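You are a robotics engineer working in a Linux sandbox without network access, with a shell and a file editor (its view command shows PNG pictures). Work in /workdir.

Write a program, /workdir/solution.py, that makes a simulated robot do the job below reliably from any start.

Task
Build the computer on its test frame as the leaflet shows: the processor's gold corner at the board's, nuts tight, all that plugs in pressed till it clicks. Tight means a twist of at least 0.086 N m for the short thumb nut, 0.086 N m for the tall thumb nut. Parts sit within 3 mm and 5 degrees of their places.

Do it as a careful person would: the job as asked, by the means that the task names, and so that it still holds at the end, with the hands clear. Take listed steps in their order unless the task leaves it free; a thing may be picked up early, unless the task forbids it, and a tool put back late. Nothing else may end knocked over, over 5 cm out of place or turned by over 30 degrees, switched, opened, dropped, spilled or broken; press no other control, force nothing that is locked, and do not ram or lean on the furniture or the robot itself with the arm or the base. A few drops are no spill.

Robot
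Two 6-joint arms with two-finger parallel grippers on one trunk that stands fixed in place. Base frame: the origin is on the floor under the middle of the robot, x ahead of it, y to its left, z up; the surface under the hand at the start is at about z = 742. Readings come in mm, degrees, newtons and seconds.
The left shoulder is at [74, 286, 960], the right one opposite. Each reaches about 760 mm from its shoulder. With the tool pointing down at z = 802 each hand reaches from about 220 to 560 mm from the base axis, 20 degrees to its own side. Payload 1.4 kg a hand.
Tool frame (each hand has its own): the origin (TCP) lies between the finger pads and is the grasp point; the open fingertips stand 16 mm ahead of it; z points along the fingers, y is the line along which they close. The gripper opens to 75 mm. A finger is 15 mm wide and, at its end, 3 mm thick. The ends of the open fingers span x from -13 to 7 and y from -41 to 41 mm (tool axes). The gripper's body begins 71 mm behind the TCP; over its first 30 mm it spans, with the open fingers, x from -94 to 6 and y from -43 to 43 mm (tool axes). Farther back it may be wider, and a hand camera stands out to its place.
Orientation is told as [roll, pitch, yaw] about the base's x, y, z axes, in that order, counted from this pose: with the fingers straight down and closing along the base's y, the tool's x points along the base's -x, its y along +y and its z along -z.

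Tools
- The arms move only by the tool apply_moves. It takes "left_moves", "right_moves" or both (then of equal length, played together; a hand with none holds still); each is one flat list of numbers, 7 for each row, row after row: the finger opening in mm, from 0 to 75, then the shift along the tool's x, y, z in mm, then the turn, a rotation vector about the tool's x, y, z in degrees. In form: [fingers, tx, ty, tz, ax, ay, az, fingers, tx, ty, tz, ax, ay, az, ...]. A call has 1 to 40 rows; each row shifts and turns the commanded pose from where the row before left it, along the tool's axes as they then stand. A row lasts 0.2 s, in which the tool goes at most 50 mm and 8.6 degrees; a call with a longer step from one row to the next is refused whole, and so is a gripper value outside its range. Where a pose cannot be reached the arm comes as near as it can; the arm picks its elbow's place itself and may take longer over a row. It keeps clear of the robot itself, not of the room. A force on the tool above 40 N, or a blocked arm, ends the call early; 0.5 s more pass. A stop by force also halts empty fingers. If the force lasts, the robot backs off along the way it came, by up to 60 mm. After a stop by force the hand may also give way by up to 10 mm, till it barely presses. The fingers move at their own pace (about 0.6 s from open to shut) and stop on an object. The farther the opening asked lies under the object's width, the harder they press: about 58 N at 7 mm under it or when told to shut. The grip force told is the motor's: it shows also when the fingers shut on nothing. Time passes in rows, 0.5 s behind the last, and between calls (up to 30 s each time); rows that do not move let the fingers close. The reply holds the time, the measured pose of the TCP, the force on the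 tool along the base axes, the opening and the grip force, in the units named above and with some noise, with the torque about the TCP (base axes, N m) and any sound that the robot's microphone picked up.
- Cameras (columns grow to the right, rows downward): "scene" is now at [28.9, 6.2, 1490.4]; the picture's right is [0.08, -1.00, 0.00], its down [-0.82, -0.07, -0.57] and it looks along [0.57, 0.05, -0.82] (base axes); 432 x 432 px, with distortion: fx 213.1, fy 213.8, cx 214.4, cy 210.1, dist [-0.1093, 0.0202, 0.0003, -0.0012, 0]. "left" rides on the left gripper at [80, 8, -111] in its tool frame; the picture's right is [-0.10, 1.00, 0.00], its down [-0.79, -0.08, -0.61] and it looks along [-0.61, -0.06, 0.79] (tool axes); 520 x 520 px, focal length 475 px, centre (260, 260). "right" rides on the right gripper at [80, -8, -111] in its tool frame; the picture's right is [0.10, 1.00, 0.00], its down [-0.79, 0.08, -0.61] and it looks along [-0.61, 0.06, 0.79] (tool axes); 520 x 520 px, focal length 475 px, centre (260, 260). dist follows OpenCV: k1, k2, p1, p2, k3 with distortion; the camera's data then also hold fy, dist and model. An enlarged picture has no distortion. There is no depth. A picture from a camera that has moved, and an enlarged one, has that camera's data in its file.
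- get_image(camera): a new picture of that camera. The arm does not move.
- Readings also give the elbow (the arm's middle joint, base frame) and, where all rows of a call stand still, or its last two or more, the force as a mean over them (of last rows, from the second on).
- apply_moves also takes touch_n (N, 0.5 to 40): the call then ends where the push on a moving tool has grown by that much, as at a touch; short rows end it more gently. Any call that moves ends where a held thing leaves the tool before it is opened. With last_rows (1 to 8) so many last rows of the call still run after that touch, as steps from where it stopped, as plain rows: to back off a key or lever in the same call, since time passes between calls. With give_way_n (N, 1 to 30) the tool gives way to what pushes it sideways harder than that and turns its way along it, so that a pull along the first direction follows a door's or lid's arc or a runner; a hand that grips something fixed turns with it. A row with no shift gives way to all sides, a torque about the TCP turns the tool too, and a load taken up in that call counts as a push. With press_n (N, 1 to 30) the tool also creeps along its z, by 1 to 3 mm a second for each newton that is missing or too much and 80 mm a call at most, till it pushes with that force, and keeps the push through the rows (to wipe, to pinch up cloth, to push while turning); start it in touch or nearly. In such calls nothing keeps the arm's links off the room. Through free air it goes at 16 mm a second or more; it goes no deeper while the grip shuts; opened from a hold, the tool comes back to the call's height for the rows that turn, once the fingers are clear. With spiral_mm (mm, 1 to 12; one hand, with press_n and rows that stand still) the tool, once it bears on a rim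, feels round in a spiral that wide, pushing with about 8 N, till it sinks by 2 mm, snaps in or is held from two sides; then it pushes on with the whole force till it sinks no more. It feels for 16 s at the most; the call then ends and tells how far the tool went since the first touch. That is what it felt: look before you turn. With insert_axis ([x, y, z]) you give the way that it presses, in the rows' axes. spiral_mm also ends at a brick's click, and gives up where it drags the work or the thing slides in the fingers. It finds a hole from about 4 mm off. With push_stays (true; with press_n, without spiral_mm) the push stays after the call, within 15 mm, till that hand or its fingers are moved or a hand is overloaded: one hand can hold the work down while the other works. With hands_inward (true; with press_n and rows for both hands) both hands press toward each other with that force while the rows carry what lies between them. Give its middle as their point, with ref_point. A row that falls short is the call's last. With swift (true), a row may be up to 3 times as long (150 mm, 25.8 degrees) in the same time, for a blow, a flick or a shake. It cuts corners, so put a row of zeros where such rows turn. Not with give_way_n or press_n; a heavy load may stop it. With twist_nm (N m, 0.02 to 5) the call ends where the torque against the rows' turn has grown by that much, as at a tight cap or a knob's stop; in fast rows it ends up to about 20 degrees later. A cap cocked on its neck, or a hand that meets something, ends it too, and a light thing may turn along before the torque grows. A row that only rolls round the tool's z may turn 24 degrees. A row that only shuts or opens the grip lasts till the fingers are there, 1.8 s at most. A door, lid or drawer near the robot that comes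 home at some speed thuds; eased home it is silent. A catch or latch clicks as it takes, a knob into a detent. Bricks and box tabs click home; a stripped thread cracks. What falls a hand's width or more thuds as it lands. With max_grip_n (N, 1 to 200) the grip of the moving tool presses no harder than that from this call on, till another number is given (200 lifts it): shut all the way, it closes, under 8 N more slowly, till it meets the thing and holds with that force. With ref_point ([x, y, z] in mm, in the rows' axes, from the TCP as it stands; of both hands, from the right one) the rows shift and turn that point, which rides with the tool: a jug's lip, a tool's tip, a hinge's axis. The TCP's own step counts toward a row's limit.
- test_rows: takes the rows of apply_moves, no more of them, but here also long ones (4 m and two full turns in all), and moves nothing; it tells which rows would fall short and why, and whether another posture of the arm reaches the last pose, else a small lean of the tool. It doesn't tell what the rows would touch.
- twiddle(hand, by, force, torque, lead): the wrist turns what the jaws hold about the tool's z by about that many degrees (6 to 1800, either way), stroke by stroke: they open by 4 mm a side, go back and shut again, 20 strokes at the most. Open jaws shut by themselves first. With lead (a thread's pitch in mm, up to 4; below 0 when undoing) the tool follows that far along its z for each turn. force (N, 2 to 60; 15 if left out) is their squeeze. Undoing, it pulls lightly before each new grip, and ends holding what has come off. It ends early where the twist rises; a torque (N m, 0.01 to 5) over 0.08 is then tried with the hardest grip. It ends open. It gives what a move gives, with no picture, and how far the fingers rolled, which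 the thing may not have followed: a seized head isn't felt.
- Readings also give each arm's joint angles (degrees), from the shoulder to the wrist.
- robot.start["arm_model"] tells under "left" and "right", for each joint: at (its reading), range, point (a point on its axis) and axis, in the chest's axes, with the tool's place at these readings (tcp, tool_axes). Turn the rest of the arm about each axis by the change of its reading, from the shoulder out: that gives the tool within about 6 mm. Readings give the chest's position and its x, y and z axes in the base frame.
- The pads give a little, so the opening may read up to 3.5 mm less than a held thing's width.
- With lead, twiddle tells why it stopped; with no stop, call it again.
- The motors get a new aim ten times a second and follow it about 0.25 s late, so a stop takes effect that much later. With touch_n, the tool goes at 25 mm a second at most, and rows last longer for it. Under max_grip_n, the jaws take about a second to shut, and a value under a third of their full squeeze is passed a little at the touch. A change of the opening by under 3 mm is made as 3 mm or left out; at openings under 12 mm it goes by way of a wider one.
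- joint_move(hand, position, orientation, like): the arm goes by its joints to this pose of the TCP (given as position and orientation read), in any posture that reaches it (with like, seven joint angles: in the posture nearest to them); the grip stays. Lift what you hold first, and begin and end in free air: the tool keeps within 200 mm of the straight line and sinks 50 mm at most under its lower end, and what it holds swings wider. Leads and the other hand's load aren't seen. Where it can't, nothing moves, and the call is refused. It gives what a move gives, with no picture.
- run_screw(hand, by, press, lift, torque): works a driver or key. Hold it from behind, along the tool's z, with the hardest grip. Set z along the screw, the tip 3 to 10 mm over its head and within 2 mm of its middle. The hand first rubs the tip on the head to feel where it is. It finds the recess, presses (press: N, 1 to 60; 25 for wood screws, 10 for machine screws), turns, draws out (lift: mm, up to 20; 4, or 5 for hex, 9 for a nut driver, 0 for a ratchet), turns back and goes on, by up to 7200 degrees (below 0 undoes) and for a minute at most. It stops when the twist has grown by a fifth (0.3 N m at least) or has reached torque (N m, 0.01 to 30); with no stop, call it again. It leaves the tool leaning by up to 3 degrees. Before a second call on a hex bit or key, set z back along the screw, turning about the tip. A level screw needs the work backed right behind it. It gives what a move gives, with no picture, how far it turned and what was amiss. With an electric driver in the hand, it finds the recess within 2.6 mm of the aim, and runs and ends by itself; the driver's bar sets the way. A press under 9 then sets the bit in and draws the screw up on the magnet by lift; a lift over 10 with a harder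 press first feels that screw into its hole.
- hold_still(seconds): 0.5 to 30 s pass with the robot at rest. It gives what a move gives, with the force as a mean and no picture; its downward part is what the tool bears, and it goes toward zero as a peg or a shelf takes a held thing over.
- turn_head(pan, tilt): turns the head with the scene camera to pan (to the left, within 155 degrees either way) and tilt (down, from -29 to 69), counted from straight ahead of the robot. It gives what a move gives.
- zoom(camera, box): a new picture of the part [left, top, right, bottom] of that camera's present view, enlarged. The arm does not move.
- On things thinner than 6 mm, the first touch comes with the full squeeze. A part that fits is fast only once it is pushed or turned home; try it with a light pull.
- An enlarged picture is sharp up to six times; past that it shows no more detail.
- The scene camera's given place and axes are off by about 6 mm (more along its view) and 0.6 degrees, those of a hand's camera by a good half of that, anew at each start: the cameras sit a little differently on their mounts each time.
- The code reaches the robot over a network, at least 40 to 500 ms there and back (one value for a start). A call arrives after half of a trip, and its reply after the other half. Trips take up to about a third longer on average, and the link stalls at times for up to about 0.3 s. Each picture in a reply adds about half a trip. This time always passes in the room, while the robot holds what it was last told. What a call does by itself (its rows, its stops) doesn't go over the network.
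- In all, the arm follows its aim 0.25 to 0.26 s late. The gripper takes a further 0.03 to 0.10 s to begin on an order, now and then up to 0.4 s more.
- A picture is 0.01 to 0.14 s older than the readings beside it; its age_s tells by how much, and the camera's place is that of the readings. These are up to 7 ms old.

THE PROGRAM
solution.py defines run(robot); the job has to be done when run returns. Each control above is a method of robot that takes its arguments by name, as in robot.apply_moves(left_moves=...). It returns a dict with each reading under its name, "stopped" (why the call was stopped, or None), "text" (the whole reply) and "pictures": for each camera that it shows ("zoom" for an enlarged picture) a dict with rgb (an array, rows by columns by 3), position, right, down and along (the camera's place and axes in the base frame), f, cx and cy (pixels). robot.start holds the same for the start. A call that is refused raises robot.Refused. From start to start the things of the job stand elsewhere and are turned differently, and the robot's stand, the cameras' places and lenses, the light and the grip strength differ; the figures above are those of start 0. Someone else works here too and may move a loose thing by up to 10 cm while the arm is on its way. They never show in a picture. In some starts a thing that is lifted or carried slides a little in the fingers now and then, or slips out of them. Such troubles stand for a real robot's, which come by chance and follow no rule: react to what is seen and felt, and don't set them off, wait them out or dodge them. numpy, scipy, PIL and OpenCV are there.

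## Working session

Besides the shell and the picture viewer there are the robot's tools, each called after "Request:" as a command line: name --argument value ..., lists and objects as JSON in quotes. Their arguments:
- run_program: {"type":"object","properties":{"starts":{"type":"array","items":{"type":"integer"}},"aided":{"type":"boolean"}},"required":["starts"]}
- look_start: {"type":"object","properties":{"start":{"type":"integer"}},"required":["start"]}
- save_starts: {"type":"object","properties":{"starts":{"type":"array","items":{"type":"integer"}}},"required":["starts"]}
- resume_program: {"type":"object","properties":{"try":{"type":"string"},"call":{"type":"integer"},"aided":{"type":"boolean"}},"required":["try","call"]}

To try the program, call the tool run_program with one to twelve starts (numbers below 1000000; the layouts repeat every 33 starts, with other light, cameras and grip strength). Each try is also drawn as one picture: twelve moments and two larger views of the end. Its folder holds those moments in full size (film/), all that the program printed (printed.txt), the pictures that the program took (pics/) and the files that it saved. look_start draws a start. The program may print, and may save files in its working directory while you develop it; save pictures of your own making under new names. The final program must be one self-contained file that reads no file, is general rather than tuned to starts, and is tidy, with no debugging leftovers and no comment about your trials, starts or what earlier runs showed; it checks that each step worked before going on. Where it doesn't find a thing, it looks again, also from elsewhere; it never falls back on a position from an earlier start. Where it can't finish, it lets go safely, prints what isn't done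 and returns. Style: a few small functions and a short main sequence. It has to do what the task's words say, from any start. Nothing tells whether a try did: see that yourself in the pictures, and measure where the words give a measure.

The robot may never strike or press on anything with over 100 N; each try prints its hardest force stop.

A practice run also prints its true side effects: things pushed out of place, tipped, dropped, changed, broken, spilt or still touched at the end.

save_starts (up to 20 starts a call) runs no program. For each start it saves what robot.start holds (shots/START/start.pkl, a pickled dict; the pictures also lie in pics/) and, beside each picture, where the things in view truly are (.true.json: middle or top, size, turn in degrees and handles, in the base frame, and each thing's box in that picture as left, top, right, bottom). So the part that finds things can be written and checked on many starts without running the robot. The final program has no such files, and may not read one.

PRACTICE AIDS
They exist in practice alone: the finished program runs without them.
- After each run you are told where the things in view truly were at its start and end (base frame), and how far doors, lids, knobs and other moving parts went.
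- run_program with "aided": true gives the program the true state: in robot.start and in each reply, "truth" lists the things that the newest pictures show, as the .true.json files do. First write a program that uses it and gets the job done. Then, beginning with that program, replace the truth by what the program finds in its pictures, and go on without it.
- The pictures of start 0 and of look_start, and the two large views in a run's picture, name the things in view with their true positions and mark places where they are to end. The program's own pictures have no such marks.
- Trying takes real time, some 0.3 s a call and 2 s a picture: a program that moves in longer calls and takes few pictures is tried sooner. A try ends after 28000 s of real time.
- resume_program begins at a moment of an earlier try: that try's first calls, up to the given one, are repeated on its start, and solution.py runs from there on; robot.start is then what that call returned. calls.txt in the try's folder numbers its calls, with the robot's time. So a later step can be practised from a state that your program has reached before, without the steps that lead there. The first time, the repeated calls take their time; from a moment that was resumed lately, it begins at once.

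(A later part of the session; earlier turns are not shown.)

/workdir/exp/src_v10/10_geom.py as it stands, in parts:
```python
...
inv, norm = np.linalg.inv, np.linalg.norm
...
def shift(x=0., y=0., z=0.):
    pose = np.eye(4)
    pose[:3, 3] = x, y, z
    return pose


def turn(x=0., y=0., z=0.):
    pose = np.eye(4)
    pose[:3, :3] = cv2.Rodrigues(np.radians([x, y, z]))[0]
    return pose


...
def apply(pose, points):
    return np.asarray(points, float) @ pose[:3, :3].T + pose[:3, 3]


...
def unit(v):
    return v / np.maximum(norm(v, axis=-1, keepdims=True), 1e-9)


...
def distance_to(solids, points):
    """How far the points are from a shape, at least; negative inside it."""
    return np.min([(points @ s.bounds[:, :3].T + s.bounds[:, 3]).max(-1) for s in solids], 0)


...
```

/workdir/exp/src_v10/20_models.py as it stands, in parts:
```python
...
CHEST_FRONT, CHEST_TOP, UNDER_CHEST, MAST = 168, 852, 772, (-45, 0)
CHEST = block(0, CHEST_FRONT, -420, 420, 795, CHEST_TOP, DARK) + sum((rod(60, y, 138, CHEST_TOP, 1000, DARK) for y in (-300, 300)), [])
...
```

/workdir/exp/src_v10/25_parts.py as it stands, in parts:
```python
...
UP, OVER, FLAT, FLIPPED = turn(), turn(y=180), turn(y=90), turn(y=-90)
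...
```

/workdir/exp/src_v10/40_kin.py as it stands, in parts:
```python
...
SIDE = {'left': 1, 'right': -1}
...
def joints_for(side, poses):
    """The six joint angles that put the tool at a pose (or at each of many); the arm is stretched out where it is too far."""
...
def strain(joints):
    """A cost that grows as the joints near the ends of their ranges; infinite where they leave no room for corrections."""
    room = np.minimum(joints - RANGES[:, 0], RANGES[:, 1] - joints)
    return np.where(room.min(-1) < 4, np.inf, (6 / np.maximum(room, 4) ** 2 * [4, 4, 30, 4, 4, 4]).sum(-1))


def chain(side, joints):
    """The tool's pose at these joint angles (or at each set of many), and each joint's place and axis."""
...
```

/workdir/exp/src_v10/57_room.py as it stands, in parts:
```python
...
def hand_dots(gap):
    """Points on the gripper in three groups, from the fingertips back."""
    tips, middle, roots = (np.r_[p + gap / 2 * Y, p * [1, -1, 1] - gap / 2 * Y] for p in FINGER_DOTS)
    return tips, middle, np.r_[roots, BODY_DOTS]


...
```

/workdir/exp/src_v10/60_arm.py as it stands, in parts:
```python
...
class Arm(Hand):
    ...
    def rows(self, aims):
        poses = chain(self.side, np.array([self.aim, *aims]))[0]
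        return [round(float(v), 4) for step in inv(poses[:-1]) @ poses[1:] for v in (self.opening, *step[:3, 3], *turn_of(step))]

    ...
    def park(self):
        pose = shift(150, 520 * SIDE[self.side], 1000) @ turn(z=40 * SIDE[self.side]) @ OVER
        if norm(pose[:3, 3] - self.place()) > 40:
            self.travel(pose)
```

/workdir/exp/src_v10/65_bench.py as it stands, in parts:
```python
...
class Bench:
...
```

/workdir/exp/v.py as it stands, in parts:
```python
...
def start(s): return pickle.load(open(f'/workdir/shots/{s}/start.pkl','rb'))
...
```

```bash
cd /workdir; ls runs | tail -20; ls runs/032_start35 | head -30; cat exp/tr.sh; cat exp/r3.py; grep -l "meet the robot's body" runs/*/printed.txt | wc -l; grep -h "meet the robot" runs/*/printed.txt | cut -c1-260 | tail -40
```

```text
029_start12
029_start3
029_start6
029_start8
030_start13
030_start15
030_start16
030_start8
031_start15
031_start16
031_start17
031_start4
032_start35
032_start36
032_start38
032_start39
032_start40
032_start41
032_start43
032_start44
calls.txt
film
film.png
pics
printed.txt
seen.pkl
solution.py
state_0.pkl
state_1.pkl
state_10.pkl
state_11.pkl
state_12.pkl
state_13.pkl
state_14.pkl
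state_15.pkl
state_16.pkl
state_17.pkl
state_18.pkl
state_19.pkl
state_2.pkl
state_3.pkl
state_4.pkl
state_5.pkl
state_6.pkl
state_7.pkl
state_8.pkl
state_9.pkl
state_s.pkl
trace.txt
# tr.sh run [from] [to] [level]   level 0: notes only, 1: + moves, 2: + fits
awk -v a=${2:-0} -v b=${3:-99999} -v l=${4:-0} '$1>=a && $1<=b { if ($3=="~" && l<2 && !($0 ~ / 0\.0 \[/ && l==1)) next; if ($3=="." && l<1 && $0 !~ /stop|ound|reach|twid/) next; print }' /workdir/runs/$1/trace.txt | sed -e "s/ [a-z]* joints allow[^]]*]//g; s/\[ */[/g; s/  */ /g; s/\. / /g; s/\.\]/]/g; s/ \]/]/g; s/-0 /0 /g; s/ apply//; s/np\.[a-z]*64//g" | cut -c1-${W:-200}
TRIES=5
def run(robot):
    try:
        if STATE: bench=restore_state(robot,STATE); first=int(TAG)
        else:
            bench=Bench(robot); bench.face_table(); persist(survey,bench); save_state(bench,'s'); first=0; persist(calibrate,bench,bench.arms)
            persist(bring_frame_near,bench)
        for i,(kind,on_board,seat) in list(enumerate(STEPS))[first:globals().get('LAST',99)]:
            note('STEP',i,kind.name); save_state(bench,str(i))
            part=next(p for p in bench.parts if p.kind is kind and not p.fitted)
            try: persist(mount,bench,part,bench.board if on_board else bench.frame,seat)
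            except Exception as e:
                note('FAILED',i,e); print(i,str(e)[:70])
                if i==0: break
                with contextlib.suppress(Exception): recover(bench); stand_down(bench)
                for arm in bench.arms:
                    if arm.load: arm.load.put(None,arm.load.pose(),(1,)*6); arm.load.solids=None; arm.release()
                part.fitted=True
            finish()
        note("STEP",20,"check"); persist(check_supply,bench); persist(stand_down,bench); note('STEP',20,'end')
    except Exception:
        print(traceback.format_exc()[-400:])
    finish()
6
{'stopped': None, 'text': "left hand would fall short: row 2 (row 2: the arm would meet the robot's body; short by 115.0 mm and 0.0 degrees; no clear posture reaches the last pose from here)", 'left hand would fall short': "row 2 (row 2: the arm would meet the
right hand would fall short: row 6, 7, 8, 9 (row 6: the arm would meet the robot's body; short by 23.0 mm and 4.0 degrees; another posture of the arm reaches the last pose)
left hand would fall short: row 30, 31, 32, 33, 34, 35, 36, 37, 38, 39 (row 30: the arm would meet the robot's body; short by 6.0 mm and 0.0 degrees; no clear posture reaches the last pose from here)
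left hand would fall short: row 22, 23, 24, 25, 26, 27, 28, 29, 30, 31, 32, 33, 34, 35, 36, 37, 38, 39 (row 22: the arm would meet the robot's body; short by 8.0 mm and 0.0 degrees; no clear posture reaches the last pose from here)
left hand would fall short: row 30, 31, 32, 33, 34, 35, 36, 37, 38, 39 (row 30: the arm would meet the robot's body; short by 8.0 mm and 0.0 degrees; no clear posture reaches the last pose from here)
left hand would fall short: row 31, 32, 33, 34, 35, 36, 37, 38, 39 (row 31: the arm would meet the robot's body; short by 5.0 mm and 0.0 degrees; no clear posture reaches the last pose from here; it does with the tool turned by [-10.0, 11.0, 0.0] degrees about
left hand would fall short: row 24, 25, 26, 27, 28, 29, 30, 31, 32, 33, 34, 35, 36, 37, 38 (row 24: the arm would meet the robot's body; short by 6.0 mm and 0.0 degrees; no clear posture reaches the last pose from here)
left hand would fall short: row 36, 37, 38, 39 (row 36: the arm would meet the robot's body; short by 7.0 mm and 0.0 degrees; no clear posture reaches the last pose from here)
left hand would fall short: row 26, 27, 28, 29, 30, 31, 32, 33, 34, 35, 36, 37, 38, 39 (row 26: the arm would meet the robot's body; short by 4.0 mm and 0.0 degrees; no clear posture reaches the last pose from here)
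```

```bash
cd /workdir; cat exp/build.py; ls exp
```

```text
# build.py script.py [run tag]  -> solution.py (dev build; with a saved state embedded for resume)
import sys,glob,base64,zlib,pickle
s=''.join(open(f).read() for f in sorted(glob.glob('/workdir/src/[0-9]*.py')))
if len(sys.argv)>1:
    s+=open('/workdir/exp/dev.py').read()+'\nSTATE=None\n'
    if len(sys.argv)>2:
        raw=open(f'/workdir/runs/{sys.argv[2]}/state_{sys.argv[3]}.pkl','rb').read(); print('resume at call',pickle.loads(raw)['calls'])
        s+='STATE=pickle.loads(zlib.decompress(base64.b64decode(%r))); TAG=%r\n'%(base64.b64encode(zlib.compress(raw)).decode(),sys.argv[3])
    s+=open(sys.argv[1]).read()
compile(s,'solution.py','exec'); open('/workdir/solution.py','w').write(s)
ba.py
base.py
build.py
cases.pkl
cases.py
dev.py
drop.py
drops_a.pkl
drops_b.pkl
e1.py
e2.py
e3.py
e4.py
e5.py
e6.py
ed.py
fake.py
fing.pkl
fk.sh
ho.py
ins
lay0.pkl
lay1.pkl
lay10.pkl
lay11.pkl
lay12.pkl
lay13.pkl
lay14.pkl
lay15.pkl
lay16.pkl
lay17.pkl
lay18.pkl
lay19.pkl
lay2.pkl
lay3.pkl
lay4.pkl
lay5.pkl
lay6.pkl
lay7.pkl
lay8.pkl
lay9.pkl
ltray.pkl
mkcal.py
mkcases.py
mod1.py
mod2.py
ms.py
mv.py
new0.pkl
new1.pkl
new10.pkl
new11.pkl
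new2.pkl
new3.pkl
new4.pkl
new5.pkl
new6.pkl
new7.pkl
new8.pkl
new9.pkl
off.py
par.sh
pk.py
poses.pkl
probe_pts.pkl
r1.py
r2.py
r3.py
r4.py
r5.py
r6.py
r7.py
r8.py
rp.py
rp_watch.py
rpa.sh
rpall.sh
rs.py
rtray.pkl
scam.pkl
show.py
slips.py
sol_028.py
src_v1
src_v10
src_v2
src_v3
src_v4
src_v5
src_v6
src_v7
src_v8
src_v9
st.py
sum.py
t_cand.py
t_drop.py
t_dropview.py
t_fake.py
t_noway.py
t_plan.py
t_shove.py
t_spot.py
t_survey.py
t_survey.sh
te.py
tr.sh
tt.py
u.py
v.py
wt.py
```

```bash
cd /workdir; cat exp/dev.py; grep -h "robot's body" runs/0[2-3]*/trace.txt | cut -c1-330 | tail -30; grep -c "robot's body" runs/0[2-3]*/trace.txt | grep -v ":0"
```

```text
# ================= development shim (not part of the final program)
import pickle, time, traceback, base64, zlib, io, sys
np.set_printoptions(precision=1, suppress=True, linewidth=250)
class DEV: calls=0; seen=[]; trace=open('trace.txt','w'); now=0; truth={}; bench=None
def note(*a):
    print('%d t%.0f'%(DEV.calls,DEV.now),*[round(x,2) if isinstance(x,float) else x for x in a],file=DEV.trace,flush=True)
_call=Bench.call
def _logged(self,name,**k):
    DEV.calls+=1; r=_call(self,name,**k); DEV.now=r.get('time_s',DEV.now)
    if 'left_position' in r:
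        extra=[l for l in r['text'].split('\n') if l and not l.startswith(('time_s','left_','right_','chest','head'))]
        arms=[a for a in self.arms if a.side+'_moves' in k or k.get('hand')==a.side]
        note('   .',name[:5],*['%s n%d p%s F%s g%.1f d%s'%(a.side[0],len(k.get(a.side+'_moves',[]))//7,a.place(),a.force,a.gap,a.aim-a.joints) if 0 else '%s n%d p%s F%s g%.1f'%(a.side[0],len(k.get(a.side+'_moves',[]))//7,a.place(),a.force,a.gap) for a in arms],*extra)
    for t in r.get('truth') or []: DEV.truth.setdefault(t['name'],[]).append((DEV.calls,t))
    return r
Bench.call=_logged
_picture=Bench.picture
def _pic(self,*a,**k):
    v=_picture(self,*a,**k); v.call=DEV.calls; return v
Bench.picture=_pic
_observe=World.observe
def _obs(self,thing,*views,**k):
    camera=views[0].camera; before=inv(camera.pose())@thing.pose(); t=time.time(); s=_observe(self,thing,*views,**k)
    note('   ~',getattr(views[0],'call',0),thing.name,*['-' if a is None else '%.2f%s'%(m,'' if a else '!') for a,m in zip(s,self.merits)],step_to(camera.pose()@before,thing.pose()),'%.1fs'%(time.time()-t))
    for v,a,m in zip(views,s,self.merits):
        DEV.seen.append(dict(call=getattr(v,'call',0),name=thing.name,support=a and m,camera=v.camera.pose(),poses=[(t.name,t.pose()) for t in self.things if t.solids],hands=[(t.pose(),t.gap) for t in self.things if isinstance(t,Hand)],pose=thing.pose()))
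    return s
World.observe=_obs
def save_state(bench,tag):
    th=bench.world.things; ix={id(t):i for i,t in enumerate(th)}
    st=dict(calls=DEV.calls,doubt=bench.world.doubt,lenses={n:{k:v for k,v in l.items() if k!='rgb'} for n,l in bench.lenses.items()},
        things=[{k:(('T',ix[id(v)]) if isinstance(v,Thing) else v) for k,v in vars(t).items() if k not in('world','bench','kind','solids','states')}|{'has':bool(t.solids)} for t in th],
        extra={k:v for k,v in vars(bench).items() if isinstance(v,(int,float,str,bool))})
    pickle.dump(st,open('state_%s.pkl'%tag,'wb')); note('STATE',tag)
def restore_state(robot,st):
    robot.start.setdefault('pictures',{}); bench=Bench(robot); th=bench.world.things; bench.lenses=st['lenses']; bench.world.doubt=st['doubt'].copy(); DEV.calls=st['calls']; vars(bench).update(st['extra'])
    shapes={'table':TABLE,'frame':FRAME,'left tray':LEFT_TRAY,'right tray':RIGHT_TRAY,'chest':CHEST}
    for t,d in zip(th,st['things']):
        for k,v in d.items():
            if k=='has': t.solids=(t.kind.solids if isinstance(t,Part) else shapes[t.name]) if v else None
            else: setattr(t,k,th[v[1]] if isinstance(v,tuple) and v[0]=='T' else v)
    return bench
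def finish():
    pickle.dump(dict(seen=DEV.seen,truth=DEV.truth),open('seen.pkl','wb'))
1645 t3478    . apply l n4 p[339.  -88.2 804.7] F[-0.5  2.5  8.7] g17.0 left hand out of reach, approached as far as the arm can: row 2 (row 2: the arm would meet the robot's body; short by 7.0 mm and 1.0 degrees) left joints allow a turn about the tool's z of: [0.0, -50.0]
1646 t3479    . apply l n3 p[339.4 -88.  804.5] F[ 0.4  1.  11.2] g17.0 left hand out of reach, approached as far as the arm can: row 1 (row 1: the arm would meet the robot's body; short by 17.0 mm and 1.0 degrees) left joints allow a turn about the tool's z of: [0.0, -50.0]
1647 t3480    . apply l n3 p[339.4 -88.  804.5] F[ 0.4  0.8 11.3] g17.0 left hand out of reach, approached as far as the arm can: row 1 (row 1: the arm would meet the robot's body; short by 17.0 mm and 1.0 degrees) left joints allow a turn about the tool's z of: [0.0, -50.0]
1648 t3480    . apply l n3 p[339.4 -87.9 804.6] F[-1.3  3.   9.8] g17.0 left hand out of reach, approached as far as the arm can: row 1 (row 1: the arm would meet the robot's body; short by 16.0 mm and 1.0 degrees) left joints allow a turn about the tool's z of: [0.0, -50.0]
1649 t3481    . apply l n3 p[339.4 -87.9 804.6] F[-1.5  2.  11. ] g17.0 left hand out of reach, approached as far as the arm can: row 1 (row 1: the arm would meet the robot's body; short by 17.0 mm and 1.0 degrees) left joints allow a turn about the tool's z of: [0.0, -50.0]
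122 t230    . apply r n6 p[307.  -31.6 871.6] F[1.4 0.4 0.5] g20.4 right hand out of reach, approached as far as the arm can: row 5 (row 5: the arm would meet the robot's body; short by 4.0 mm and 1.0 degrees) right joints allow a turn about the tool's z of: [20.0, 0.0]
1134 t1870    . apply r n4 p[ 406.6 -112.6  832.2] F[ 1.8 -0.1 22.5] g5.9 right hand out of reach, approached as far as the arm can: row 2 (row 2: the arm would meet the robot's body; short by 7.0 mm and 1.0 degrees) right joints allow a turn about the tool's z of: [0.0, -150.0]
877 t1719    . apply l n4 p[ 364.4 -191.   823.9] F[-1.1  2.1 14.7] g14.1 left hand out of reach, approached as far as the arm can: row 3 (row 3: the arm would meet the robot's body; short by 8.0 mm and 1.0 degrees) left joints allow a turn about the tool's z of: [160.0, 0.0]
887 t1732    . apply l n4 p[ 363.8 -191.2  823.9] F[-0.3  0.4 14.5] g14.1 left hand out of reach, approached as far as the arm can: row 4 (row 4: the arm would meet the robot's body; short by 8.0 mm and 1.0 degrees) left joints allow a turn about the tool's z of: [180.0, 0.0]
268 t590    . apply l n27 p[189.2 319.3 856.6] F[ 1.3 -1.   2.6] g31.0 left hand out of reach, approached as far as the arm can: row 26 (row 26: the arm would meet the robot's body; short by 19.0 mm and 0.0 degrees) left joints allow a turn about the tool's z of: [50.0, -40.0]
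284 t616    . apply l n18 p[183.2 315.8 865.2] F[10.1 -1.   7.9] g31.0 left hand out of reach, approached as far as the arm can: row 17 (row 17: the arm would meet the robot's body; short by 21.0 mm and 0.0 degrees) left joints allow a turn about the tool's z of: [40.0, -40.0]
314 t697    . apply l n19 p[185.7 321.1 866.9] F[ 3.3 -0.6  5.4] g30.7 left hand out of reach, approached as far as the arm can: row 18 (row 18: the arm would meet the robot's body; short by 24.0 mm and 0.0 degrees) left joints allow a turn about the tool's z of: [40.0, -30.0]
330 t723    . apply l n18 p[191.8 318.1 855.5] F[1.4 0.8 1.5] g30.7 left hand out of reach, approached as far as the arm can: row 17 (row 17: the arm would meet the robot's body; short by 22.0 mm and 0.0 degrees) left joints allow a turn about the tool's z of: [60.0, -50.0]
771 t1569    . apply r n22 p[ 226.7 -361.7  861.8] F[-0.8  0.3  2.7] g71.0 right hand out of reach, approached as far as the arm can: row 20 (row 20: the arm would meet the robot's body; short by 5.0 mm and 0.0 degrees) right joints allow a turn about the tool's z of: [130.0, -130.0]
798 t1590    . apply r n28 p[ 228.1 -362.7  834.1] F[ 1.4  0.8 -2.9] g58.7 right hand out of reach, approached as far as the arm can: row 2 (row 2: the arm would meet the robot's body; short by 13.0 mm and 0.0 degrees) right joints allow a turn about the tool's z of: [130.0, -130.0]
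737 t1550    . apply l n4 p[ 321.6 -148.8  790.8] F[-0.7  1.1 11.4] g2.0 left hand out of reach, approached as far as the arm can: row 1 (row 1: the arm would meet the robot's body; short by 6.0 mm and 1.0 degrees) left joints allow a turn about the tool's z of: [60.0, -50.0]
931 t1872    . apply l n31 p[136.5 -22.  954.5] F[ 0.6 -1.6 -0.4] g75.0 left hand out of reach, approached as far as the arm can: row 29 (row 29: the arm would meet the robot's body; short by 16.0 mm and 2.0 degrees) left joints allow a turn about the tool's z of: [150.0, -30.0]
939 t1894    . apply l n31 p[136.3 -19.5 966.3] F[ 1.   0.4 -0.1] g75.0 left hand out of reach, approached as far as the arm can: row 29 (row 29: the arm would meet the robot's body; short by 17.0 mm and 2.0 degrees) left joints allow a turn about the tool's z of: [140.0, -30.0]
542 t1036    . apply r n24 p[ 99.6  -4.9 943.9] F[-1.3 -1.9 -4. ] g17.2 right hand out of reach, approached as far as the arm can: row 4 (row 4: the arm would meet the robot's body; short by 11.0 mm and 1.0 degrees) right joints allow a turn about the tool's z of: [0.0, -90.0]
289 t517    . apply r n34 p[ 191.1 -270.2  922.5] F[ 0.4 -0.8  0.8] g74.5 right hand out of reach, approached as far as the arm can: row 16 (row 16: the arm would meet the robot's body; short by 5.0 mm and 6.0 degrees) right joints allow a turn about the tool's z of: [110.0, -90.0] stops so far: 3, the hardest at 41 N
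90 t220    . apply l n32 p[236.5 370.7 807.9] F[0.9 0.  1.4] g21.5 left hand out of reach, approached as far as the arm can: row 32 (row 32: the arm would meet the robot's body; short by 5.0 mm and 0.0 degrees) left joints allow a turn about the tool's z of: [200.0, -10.0]
232 t578    . apply l n25 p[211.8 296.9 845. ] F[-0.4 -0.3  0.8] g74.8 left hand out of reach, approached as far as the arm can: row 24 (row 24: the arm would meet the robot's body; short by 15.0 mm and 0.0 degrees) left joints allow a turn about the tool's z of: [120.0, 0.0]
253 t609    . apply l n24 p[212.6 297.1 840.3] F[-1.3  1.9  1.9] g74.8 left hand out of reach, approached as far as the arm can: row 23 (row 23: the arm would meet the robot's body; short by 6.0 mm and 0.0 degrees) left joints allow a turn about the tool's z of: [120.0, 0.0]
277 t666    . apply l n32 p[209.4 325.7 846.5] F[ 1.1 -1.2  0.6] g26.9 left hand out of reach, approached as far as the arm can: row 25 (row 25: the arm would meet the robot's body; short by 23.0 mm and 2.0 degrees) left joints allow a turn about the tool's z of: [60.0, -180.0]
341 t829    . apply l n33 p[209.  346.2 809. ] F[ 0.4  0.9 -0.2] g21.1 left hand out of reach, approached as far as the arm can: row 4 (row 4: the arm would meet the robot's body; short by 4.0 mm and 6.0 degrees) left joints allow a turn about the tool's z of: [50.0, -140.0]
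594 t1208    . apply l n4 p[ 310.1 -138.9  793.3] F[-1.9  2.6 13.5] g2.0 left hand out of reach, approached as far as the arm can: row 3 (row 3: the arm would meet the robot's body; short by 4.0 mm and 1.0 degrees) left joints allow a turn about the tool's z of: [80.0, -60.0]
runs/021_start4/trace.txt:5
runs/024_start16/trace.txt:1
runs/025_start18/trace.txt:1
runs/025_start19/trace.txt:2
runs/025_start2/trace.txt:4
runs/027_start18/trace.txt:2
runs/028_start6/trace.txt:1
runs/028_start8/trace.txt:2
runs/028_start9/trace.txt:1
runs/029_start6/trace.txt:1
runs/030_start16/trace.txt:1
runs/032_start35/trace.txt:4
runs/032_start39/trace.txt:1
```

```bash
cd /workdir; sed -n 1,78p src/20_models.py; cat src/10_geom.py
```

```text
# ---------------------------------------------------------------- the things (x to the right, y to the back, as on the leaflet)

GREEN, RED, WHITE, BLACK, BLUE = (45, 105, 60), (175, 40, 35), (225, 222, 212), (42, 42, 44), (40, 75, 160)
STEEL, BRASS, ORANGE, YELLOW = (165, 170, 175), (175, 140, 50), (215, 115, 40), (230, 205, 45)
GREY, MAT, SHADE, MIRROR = (185, 185, 187), (85, 140, 185), (9, 9, 9), (60, 95, 70)
DARK, COPPER, ZINC, TEAL, NAVY = (62, 64, 70), (205, 135, 60), (150, 152, 155), (65, 130, 135), (45, 60, 120)

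HOLES = (-75.1, 75.3), (75.2, 75.3), (-63.1, -77), (45.1, -77)
SOCKET = shift(12, -11.7)
BOARD_SHAPE = (box(0, 0, 170, 170, -1.7, 0, GREEN) + sum((rod(x, y, 4.9, -1, .05, BLACK) for x, y in HOLES), [])
         + block(-42, 58, 60.4, 84.4, 0, 32.3, MIRROR) + block(-42, 58, 60.4, 84.4, 32.3, 32.8, STEEL)
         + slot(-46.1, -11.8, 8.3, 140, 0, 6, 1.7, RED) + slot(72.2, -11.8, 8.3, 140, 0, 6, 1.7, RED)
         + slot(-78.2, -7.8, 8.3, 90, 0, 7.9, 1.7, WHITE) + slot(-22, 40.3, 28.3, 7.8, 0, 6.9, 1.6, BLUE)
         + slot(-18, -73.9, 26.1, 9.1, 0, 6.9, 1.6, BLACK)
         + rod(46.1, 42.3, 10.2, 0, 1.8, WHITE) + rod(46.1, 42.3, 2.7, 1.8, 7, BRASS)
         + plate([(-20.2, -28.4), (-20.2, -44), (-4.6, -44)], 0, .1, YELLOW)
         + sum((rod(-33.1, y, 5.9, 0, 6.4, MIRROR) + rod(-33.1, y, 5.9, 6.4, 6.7, GREY) for y in (-19.8, -10.8, -1.8, 7.2)), [])
         + placed(SOCKET, box(0, 0, 44.7, 44.7, 0, 2.7, BLACK))
         + sum((placed(SOCKET @ turn(0, 0, a), box(0, 20.8, 44.7, 3.1, 2.7, 5.3, WHITE)
                       + box(20.8, 15.1, 3.1, 8.3, 2.7, 5.3, WHITE) + box(-20.8, 15.1, 3.1, 8.3, 2.7, 5.3, WHITE)
                       + rod(0, 45, 8, 0, 6.5, MIRROR) + rod(0, 45, 8, 6.5, 6.8, STEEL) + rod(0, 45, 4, 6.8, 16.5, GREY))
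                for a in (0, 180)), []))

BOARD_SEAT, SUPPLY_SEAT = shift(-38.8, 4.4, 14.5), shift(128.1, 4.9)
FRAME = (block(-153.5, 156.3, -109.8, 109.8, -2.6, 0, (150, 150, 158))
         + placed(BOARD_SEAT, sum((rod(x, y, 8.4, -14.5, -1.7, BRASS) + pin(x, y, 3.9, -1.7, top, BRASS)
                                   for (x, y), top in zip(HOLES, (7.3, 3, 3, 7.3))), []))
         + sum((rod(x, 100.1, 10.2, 0, 12.1, BRASS) + pin(x, 100.1, 5.9, 12.1, 19.3, BRASS) for x in (-144, 144)), [])
         + slot(78.1, -37.1, 14.2, 77.3, 0, 25.4, 1.8, ORANGE) + slot(78.1, 47.1, 14.2, 77.3, 0, 25.4, 1.8, ORANGE)
         + slot(128.1, 4.9, 47.7, 157.4, 0, 14.3, 2.4, (20, 20, 20)) + slot(102.1, -97.3, 22.6, 15.2, 0, 12, 4.2, BLUE)
         + rod(68, -97.3, 15.7, 0, 8.3, BLACK) + rod(68, -97.3, 10.8, 8.3, 10, GREY))


def tray(x0, x1, y0, y1):
    return block(x0, x1, y0, y1, -3, 0, GREY) + block(x0 + 1, x1 - 1, y0 + 1, y1 - 1, -6, -3, BLACK)


LEFT_TRAY = (tray(-100, 100, -260, 90) + box(-55, 0, 10, 140, 0, 14, ZINC) + box(55, 0, 10, 140, 0, 14, ZINC)
             + rod(55, -172, 3, 0, 4.6, ZINC, sides=8) + box(55, -230, 24, 24, 0, 8, ZINC)
             + sum((rod(x, -125, 3.6, 0, 10.6, ZINC, sides=8) + rod(x, -230, 3.6, 0, 4.7, ZINC, sides=8) for x in (-75, -25)), [])
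             + slot(55, -122, 19, 11.5, 0, 11, 2, ZINC) + slot(-10, -178, 29, 8, 0, 10.6, 2, ZINC)
             + slot(-70, -178, 27, 10.2, 0, 7, 2, ZINC))
RIGHT_TRAY = (tray(-20, 190, -175, 195) + slot(90, 0, 21.5, 137, 0, 24, 2, ZINC)
              + sum((slot(x, 0, 12.8, 139.8, 0, 18, 2, ZINC) + slot(x * 45 / 42, 145, 13.9, 77, 0, 20, 2, ZINC) for x in (0, 42)), []))

# The mat in the base's axes, from its front left corner, and the room to keep out of beside and behind it.
TABLE_TOP, MAT_WIDTH, MAT_DEPTH = 742, 821, 448
TABLE = (block(0, 600, -MAT_WIDTH, 0, -20, 0, MAT) + block(0, 600, 0, 400, -20, 0, (140, 140, 150))
         + block(62, 400, 20, 400, 0, 33, ORANGE) + block(MAT_DEPTH + 39, 650, -MAT_WIDTH, 400, 0, 200, WHITE)
         + sum((block(MAT_DEPTH + d, 600, -415, 30, 0, 1.7 * d + 25, WHITE) for d in (0, 15, 30, 45)), []))

# The robot's chest overhangs the table; the fingertips may go under it as long as they stay below a height. The head's mast stands on it.
CHEST_FRONT, CHEST_TOP, UNDER_CHEST, MAST = 168, 852, 772, (-45, 0)
CHEST = block(0, CHEST_FRONT, -420, 420, 795, CHEST_TOP, DARK) + sum((rod(60, y, 138, CHEST_TOP, 1000, DARK) for y in (-300, 300)), [])
TIP = 16.3


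def taper(*levels):
    """A shape through rectangles that are given as (z, xs, ys)."""
    rings = [[(x, y, z) for x in xs for y in ys] for z, xs, ys in levels]
    return [Solid(a + b, SHADE) for a, b in zip(rings, rings[1:])]


# A finger as the cameras see it, and the room that it takes.
FINGER = taper((13.7, (-6, 6), (0, 2.9)), (-11.7, (-27.3, 5.6), (.6, 7.6)), (-51, (-65.5, 6.4), (3.4, 23.3)), (-70, (-84, 9), (3.4, 23.3)))
FINGER_BULK = taper((TIP, (-7, 7), (0, 3)), (10, (-9, 7), (0, 3.2)), (-11.7, (-29, 7), (.6, 7.8)), (-38, (-58, 7), (2.5, 18.5)),
                    (-48, (-82, 7), (3.4, 22.5)), (-59, (-97, 8), (3.4, 26)), (-70, (-99, 9), (3.4, 28)))
FINGERS = FINGER, placed(np.diag([1., -1, 1, 1]), FINGER)
PALM = block(-96, 11, -50, 50, -100, -70, SHADE) + taper((-47, (-80, -70), (-47, 47)), (-59, (-97, -70), (-47, 47)), (-70, (-99, -70), (-47, 47)))
WRIST = rod(-44, 0, 70, -200, -100, SHADE, sides=8) + block(0, 96, -22, 22, -128, -97, SHADE)
MOUNT = {'left': shift(80.05, 8.1, -111.3) @ turn(-28.48, -31.42, 91.8),
         'right': shift(80.35, -8.15, -111.75) @ turn(-30.56, -27.75, 81.11)}


def gripper(pose, gap):
    return [(FINGERS[0], pose @ shift(y=gap / 2)), (FINGERS[1], pose @ shift(y=-gap / 2)), (PALM, pose)]
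"""Builds the computer on its test frame."""
import collections
import contextlib
import functools
import itertools
import re

import cv2
import numpy as np
from scipy.spatial import ConvexHull
from scipy.spatial.transform import Rotation

# ---------------------------------------------------------------- poses (4 x 4, mm and degrees)

inv, norm = np.linalg.inv, np.linalg.norm
X, Y, Z = np.eye(3)


def shift(x=0., y=0., z=0.):
    pose = np.eye(4)
    pose[:3, 3] = x, y, z
    return pose


def turn(x=0., y=0., z=0.):
    pose = np.eye(4)
    pose[:3, :3] = cv2.Rodrigues(np.radians([x, y, z]))[0]
    return pose


def turn_of(pose):
    return Rotation.from_matrix(pose[:3, :3]).as_rotvec(degrees=True)


def yaw_of(pose):
    return np.degrees(np.arctan2(pose[1, 0], pose[0, 0]))


def tilt_of(pose):
    return np.degrees(np.arccos(np.clip(pose[2, 2], -1, 1)))


def apply(pose, points):
    return np.asarray(points, float) @ pose[:3, :3].T + pose[:3, 3]


def about(point, step):
    """The motion that turns by step[3:] about the point and shifts by step[:3]."""
    return shift(*(point + step[:3])) @ turn(*step[3:]) @ shift(*-point)


def step_to(a, b):
    """Shift and turn, in the outer axes, that lead from pose a to pose b."""
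    return np.r_[b[:3, 3] - a[:3, 3], turn_of(b @ inv(a))]


def unit(v):
    return v / np.maximum(norm(v, axis=-1, keepdims=True), 1e-9)


# ---------------------------------------------------------------- shapes, made of convex solids

class Solid:
    def __init__(self, points, colour):
        self.points, self.colour = np.array(points, float), np.array(colour, float)
        self.box = np.array(list(itertools.product(*zip(self.points.min(0), self.points.max(0)))))
        hull = ConvexHull(self.points)
        self.planes = np.unique(hull.equations.round(5) + 0., axis=0)
        sides = np.c_[np.r_[np.eye(3), -np.eye(3)], np.r_[-self.box[-1], self.box[0]]]
        self.bounds = np.unique(np.r_[self.planes, sides.round(5) + 0.], axis=0)
        normal = hull.equations[:, :3]
        edges = [(np.delete(hull.simplices[f], k), normal[[f, g]]) for f, row in enumerate(hull.neighbors)
                 for k, g in enumerate(row) if f < g and normal[f] @ normal[g] < .9999]
        self.edges, self.faces = map(np.array, zip(*edges))

    def moved(self, pose):
        return Solid(apply(pose, self.points), self.colour)


def block(x0, x1, y0, y1, z0, z1, colour):
    return [Solid(list(itertools.product((x0, x1), (y0, y1), (z0, z1))), colour)]


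def box(x, y, width, depth, z0, z1, colour):
    return block(x - width / 2, x + width / 2, y - depth / 2, y + depth / 2, z0, z1, colour)


def rod(x, y, width, z0, z1, colour, top=None, sides=16):
    a = np.arange(sides) * 2 * np.pi / sides
    return [Solid([(x + d / 2 * np.cos(t), y + d / 2 * np.sin(t), z)
                   for d, z in ((width, z0), (top or width, z1)) for t in a], colour)]


def pin(x, y, width, z0, z1, colour):
    return rod(x, y, width, z0, z1 - width / 4, colour) + rod(x, y, width, z1 - width / 4, z1, colour, width / 2)


def slot(x, y, width, depth, z0, z1, wall, colour):
    return sum((box(x + s * (width - wall) / 2, y, wall, depth, z0, z1, colour)
                + box(x, y + s * (depth - wall) / 2, width - 2 * wall, wall, z0, z1, colour) for s in (-1, 1)), [])


def plate(outline, z0, z1, colour):
    return [Solid([(x, y, z) for z in (z0, z1) for x, y in outline], colour)]


def dots(solids, spacing):
    """Points spread over the edges and faces of a shape."""
    found = []
    for solid in solids:
        for corners in solid.points[ConvexHull(solid.points).simplices]:
            n = int(norm(corners - corners[[1, 2, 0]], axis=1).max() / spacing * 1.5) + 1
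            found += [np.array([(i, j, n - i - j) for i in range(n + 1) for j in range(n + 1 - i)]) @ corners / n]
    found = np.concatenate(found)
    corners = np.concatenate([solid.points for solid in solids])
    return np.r_[corners, found[np.unique(np.round(found / spacing), axis=0, return_index=True)[1]]]


def distance_to(solids, points):
    """How far the points are from a shape, at least; negative inside it."""
    return np.min([(points @ s.bounds[:, :3].T + s.bounds[:, 3]).max(-1) for s in solids], 0)


def placed(pose, solids):
    return [solid.moved(pose) for solid in solids]
```

```bash
cd /workdir; sed -n 1,110p src/50_world.py; cat > exp/p1.py <<'E'
def run(robot):
    bench=Bench(robot); rng=np.random.default_rng(int(robot.start['pictures']['scene']['rgb'].sum()))
    for arm in bench.arms: arm.park()
    out=[]; t0=robot.hold_still(seconds=.5)['time_s']
    import os
    w0=os.times().elapsed
    while len(out)<700 and os.times().elapsed-w0<420:
        arm=bench.arms[len(out)%2]; s=SIDE[arm.side]
        p=np.array([rng.uniform(130,330),s*rng.uniform(-200,480),rng.uniform(750,900)])
        if rng.random()<.4: p[1]=s*rng.uniform(220,400)
        end=shift(*p)@turn(z=rng.uniform(0,360))@turn(x=rng.uniform(-35,35)*(rng.random()<.7))@turn(y=rng.uniform(-50,40))@OVER
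        d=unit(np.array([rng.uniform(0,1),rng.normal()*.4,rng.uniform(0,1)]))*130
        poses=np.array([shift(*d*k)@end for k in np.linspace(1,0,32)])
        q=joints_for(arm.side,poses)
        if not np.isfinite(strain(q)).all() or abs(np.diff(q,axis=0)).max()>10 or norm(chain(arm.side,q)[0][:,:3,3]-poses[:,:3,3],axis=1).max()>1: continue
        # only ways that end near the body
        _,places,axes=chain(arm.side,q[-1]); pts=np.r_[apply(end,np.concatenate(hand_dots(40))),places[3:]]
        if distance_to(CHEST,pts).min()>25 and norm(pts[:,:2]-MAST,axis=1).min()>170 and rng.random()<.9: continue
        arm.opening=float(rng.choice([20,40,75]))
        aims=np.r_[np.linspace(arm.aim,q[0],10)[1:-1],q]
        try: r=robot.test_rows(**{arm.side+'_moves':arm.rows(aims)})
        except robot.Refused as e: r={'text':'refused '+str(e)}
        out.append((arm.side,arm.opening,aims,r['text']))
        if len(out)<4: print(r['text'][:300])
        if len(out)%50==0: pickle.dump(out,open('probe.pkl','wb'))
    pickle.dump(out,open('probe.pkl','wb')); print(len(out),os.times().elapsed-w0)
E
python exp/build.py exp/p1.py
```

```text
# ---------------------------------------------------------------- what is where: one Kalman filter over things, hands and cameras

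def lever(point, pivot):
    """Restates a small motion about a point as one about the pivot."""
    matrix = np.eye(6)
    matrix[:3, 3:] = np.radians(np.cross(np.eye(3), pivot - point)).T
    return matrix


def both(pose):
    return np.kron(np.eye(2), pose[:3, :3])


class Thing:
    """A shape whose pose is known, within some doubt, in the axes of the thing that carries it."""

    def __init__(self, world, name, solids, parent=None, local=None, doubt=(0,) * 6):
        self.world, self.name, self.solids = world, name, solids
        self.parent, self.local = parent, np.eye(4) if local is None else local
        self.states = world.admit(self, doubt)

    def base(self):
        return self.parent.pose() if self.parent else np.eye(4)

    def pose(self):
        return self.base() @ self.local

    def place(self):
        return self.pose()[:3, 3]

    def levers(self, pivot):
        """How the thing moves about the pivot with each of the filter's states."""
        matrix = self.parent.levers(pivot) if self.parent else np.zeros((6, len(self.world.doubt)))
        matrix[:, self.states] += lever(self.place(), pivot) @ both(self.base())
        return matrix

    def correct(self, change):
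        self.local = about(self.local[:3, 3], change[self.states]) @ self.local

    def loosen(self, doubt, axes=None, pivot=None):
        """Adds doubt: mm and degrees along the axes of a pose (the base's if none), about a pivot (the thing's origin)."""
        spread = both(self.base()).T @ (np.eye(6) if pivot is None else lever(pivot, self.place()))
        spread = spread @ both(np.eye(4) if axes is None else axes) * doubt
        self.world.doubt[self.states, self.states] += spread @ spread.T

    def unsettle(self):
        """Allows for a push or a slip that has moved the thing."""
        if isinstance(self.parent, Hand):
            self.loosen((4.5, .3, 4.5, 1, 12, 1), self.base(), self.parent.place())
        elif self.parent:
            self.parent.unsettle()
        else:
            self.loosen((5, 5, .2, .05, .05, 2))

    def settle(self, parent, local, doubt):
        """Forgets where the thing was and takes it to be at this pose on the parent."""
        self.parent, self.local = parent, local
        self.world.doubt[self.states] = self.world.doubt[:, self.states] = 0
        self.loosen(doubt, self.pose())

    def hand_to(self, parent):
        """From now on the thing, where it is, moves with this parent (None: it stands on the table)."""
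        pose, change = self.pose(), np.eye(len(self.world.doubt))
        relative = self.levers(pose[:3, 3]) - (parent.levers(pose[:3, 3]) if parent else 0)
        self.parent = parent
        self.local = inv(self.base()) @ pose
        change[self.states] = both(self.base()).T @ relative
        self.world.doubt = change @ self.world.doubt @ change.T

    def bodies(self):
        return [(self.solids, self.pose())] if self.solids else []

    def seen_bodies(self):
        return self.bodies()

    def rides_on(self, other):
        return self is other or bool(self.parent) and self.parent.rides_on(other)


class Hand(Thing):
    """A gripper. Its pose is the reading, corrected for errors of the tool, the joints, the stand and for passing play."""

    PLAY = np.array([1.4, 1.4, 1.4, .25, .25, .25])
    DOUBT = np.r_[[2] * 3, [1.5] * 3, [.6, 1, 1, 2.5, 1.5, 2], [4] * 3, [.4] * 3, PLAY]

    def __init__(self, world, side):
        super().__init__(world, side, None, doubt=self.DOUBT)
        self.side, self.shoulder = side, np.array([60, 300 * SIDE[side], 960.])
        self.errors, self.gap, self.joints = np.zeros((4, 6)), 75., None
        self.camera = Thing(world, side, None, self, MOUNT[side], (3, 1.7, 3.7, .3, .3, .3))

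    def take(self, reading):
        """Takes in a new reading; the farther the arm has gone, the less of its play is as it was."""
        if self.joints is not None:
            keep = np.exp(-norm(step_to(chain(self.side, self.joints)[0], reading) * [1, 1, 1, 3, 3, 3]) / 250)
            doubt, play = self.world.doubt, slice(self.states.stop - 6, self.states.stop)
            self.errors = self.errors * [[1], [1], [1], [keep]]
            doubt[play] *= keep
            doubt[:, play] *= keep
            doubt[play, play] += np.diag(self.PLAY ** 2 * (1 - keep ** 2))
        self.joints = joints_for(self.side, reading)
        self.local = self.pose_at(self.joints)

    def pose_at(self, joints):
        tool, offsets, stand, play = self.errors
        pose = about(self.shoulder, stand) @ chain(self.side, joints + offsets)[0] @ about(0 * Z, tool)
        return about(pose[:3, 3], play) @ pose
```

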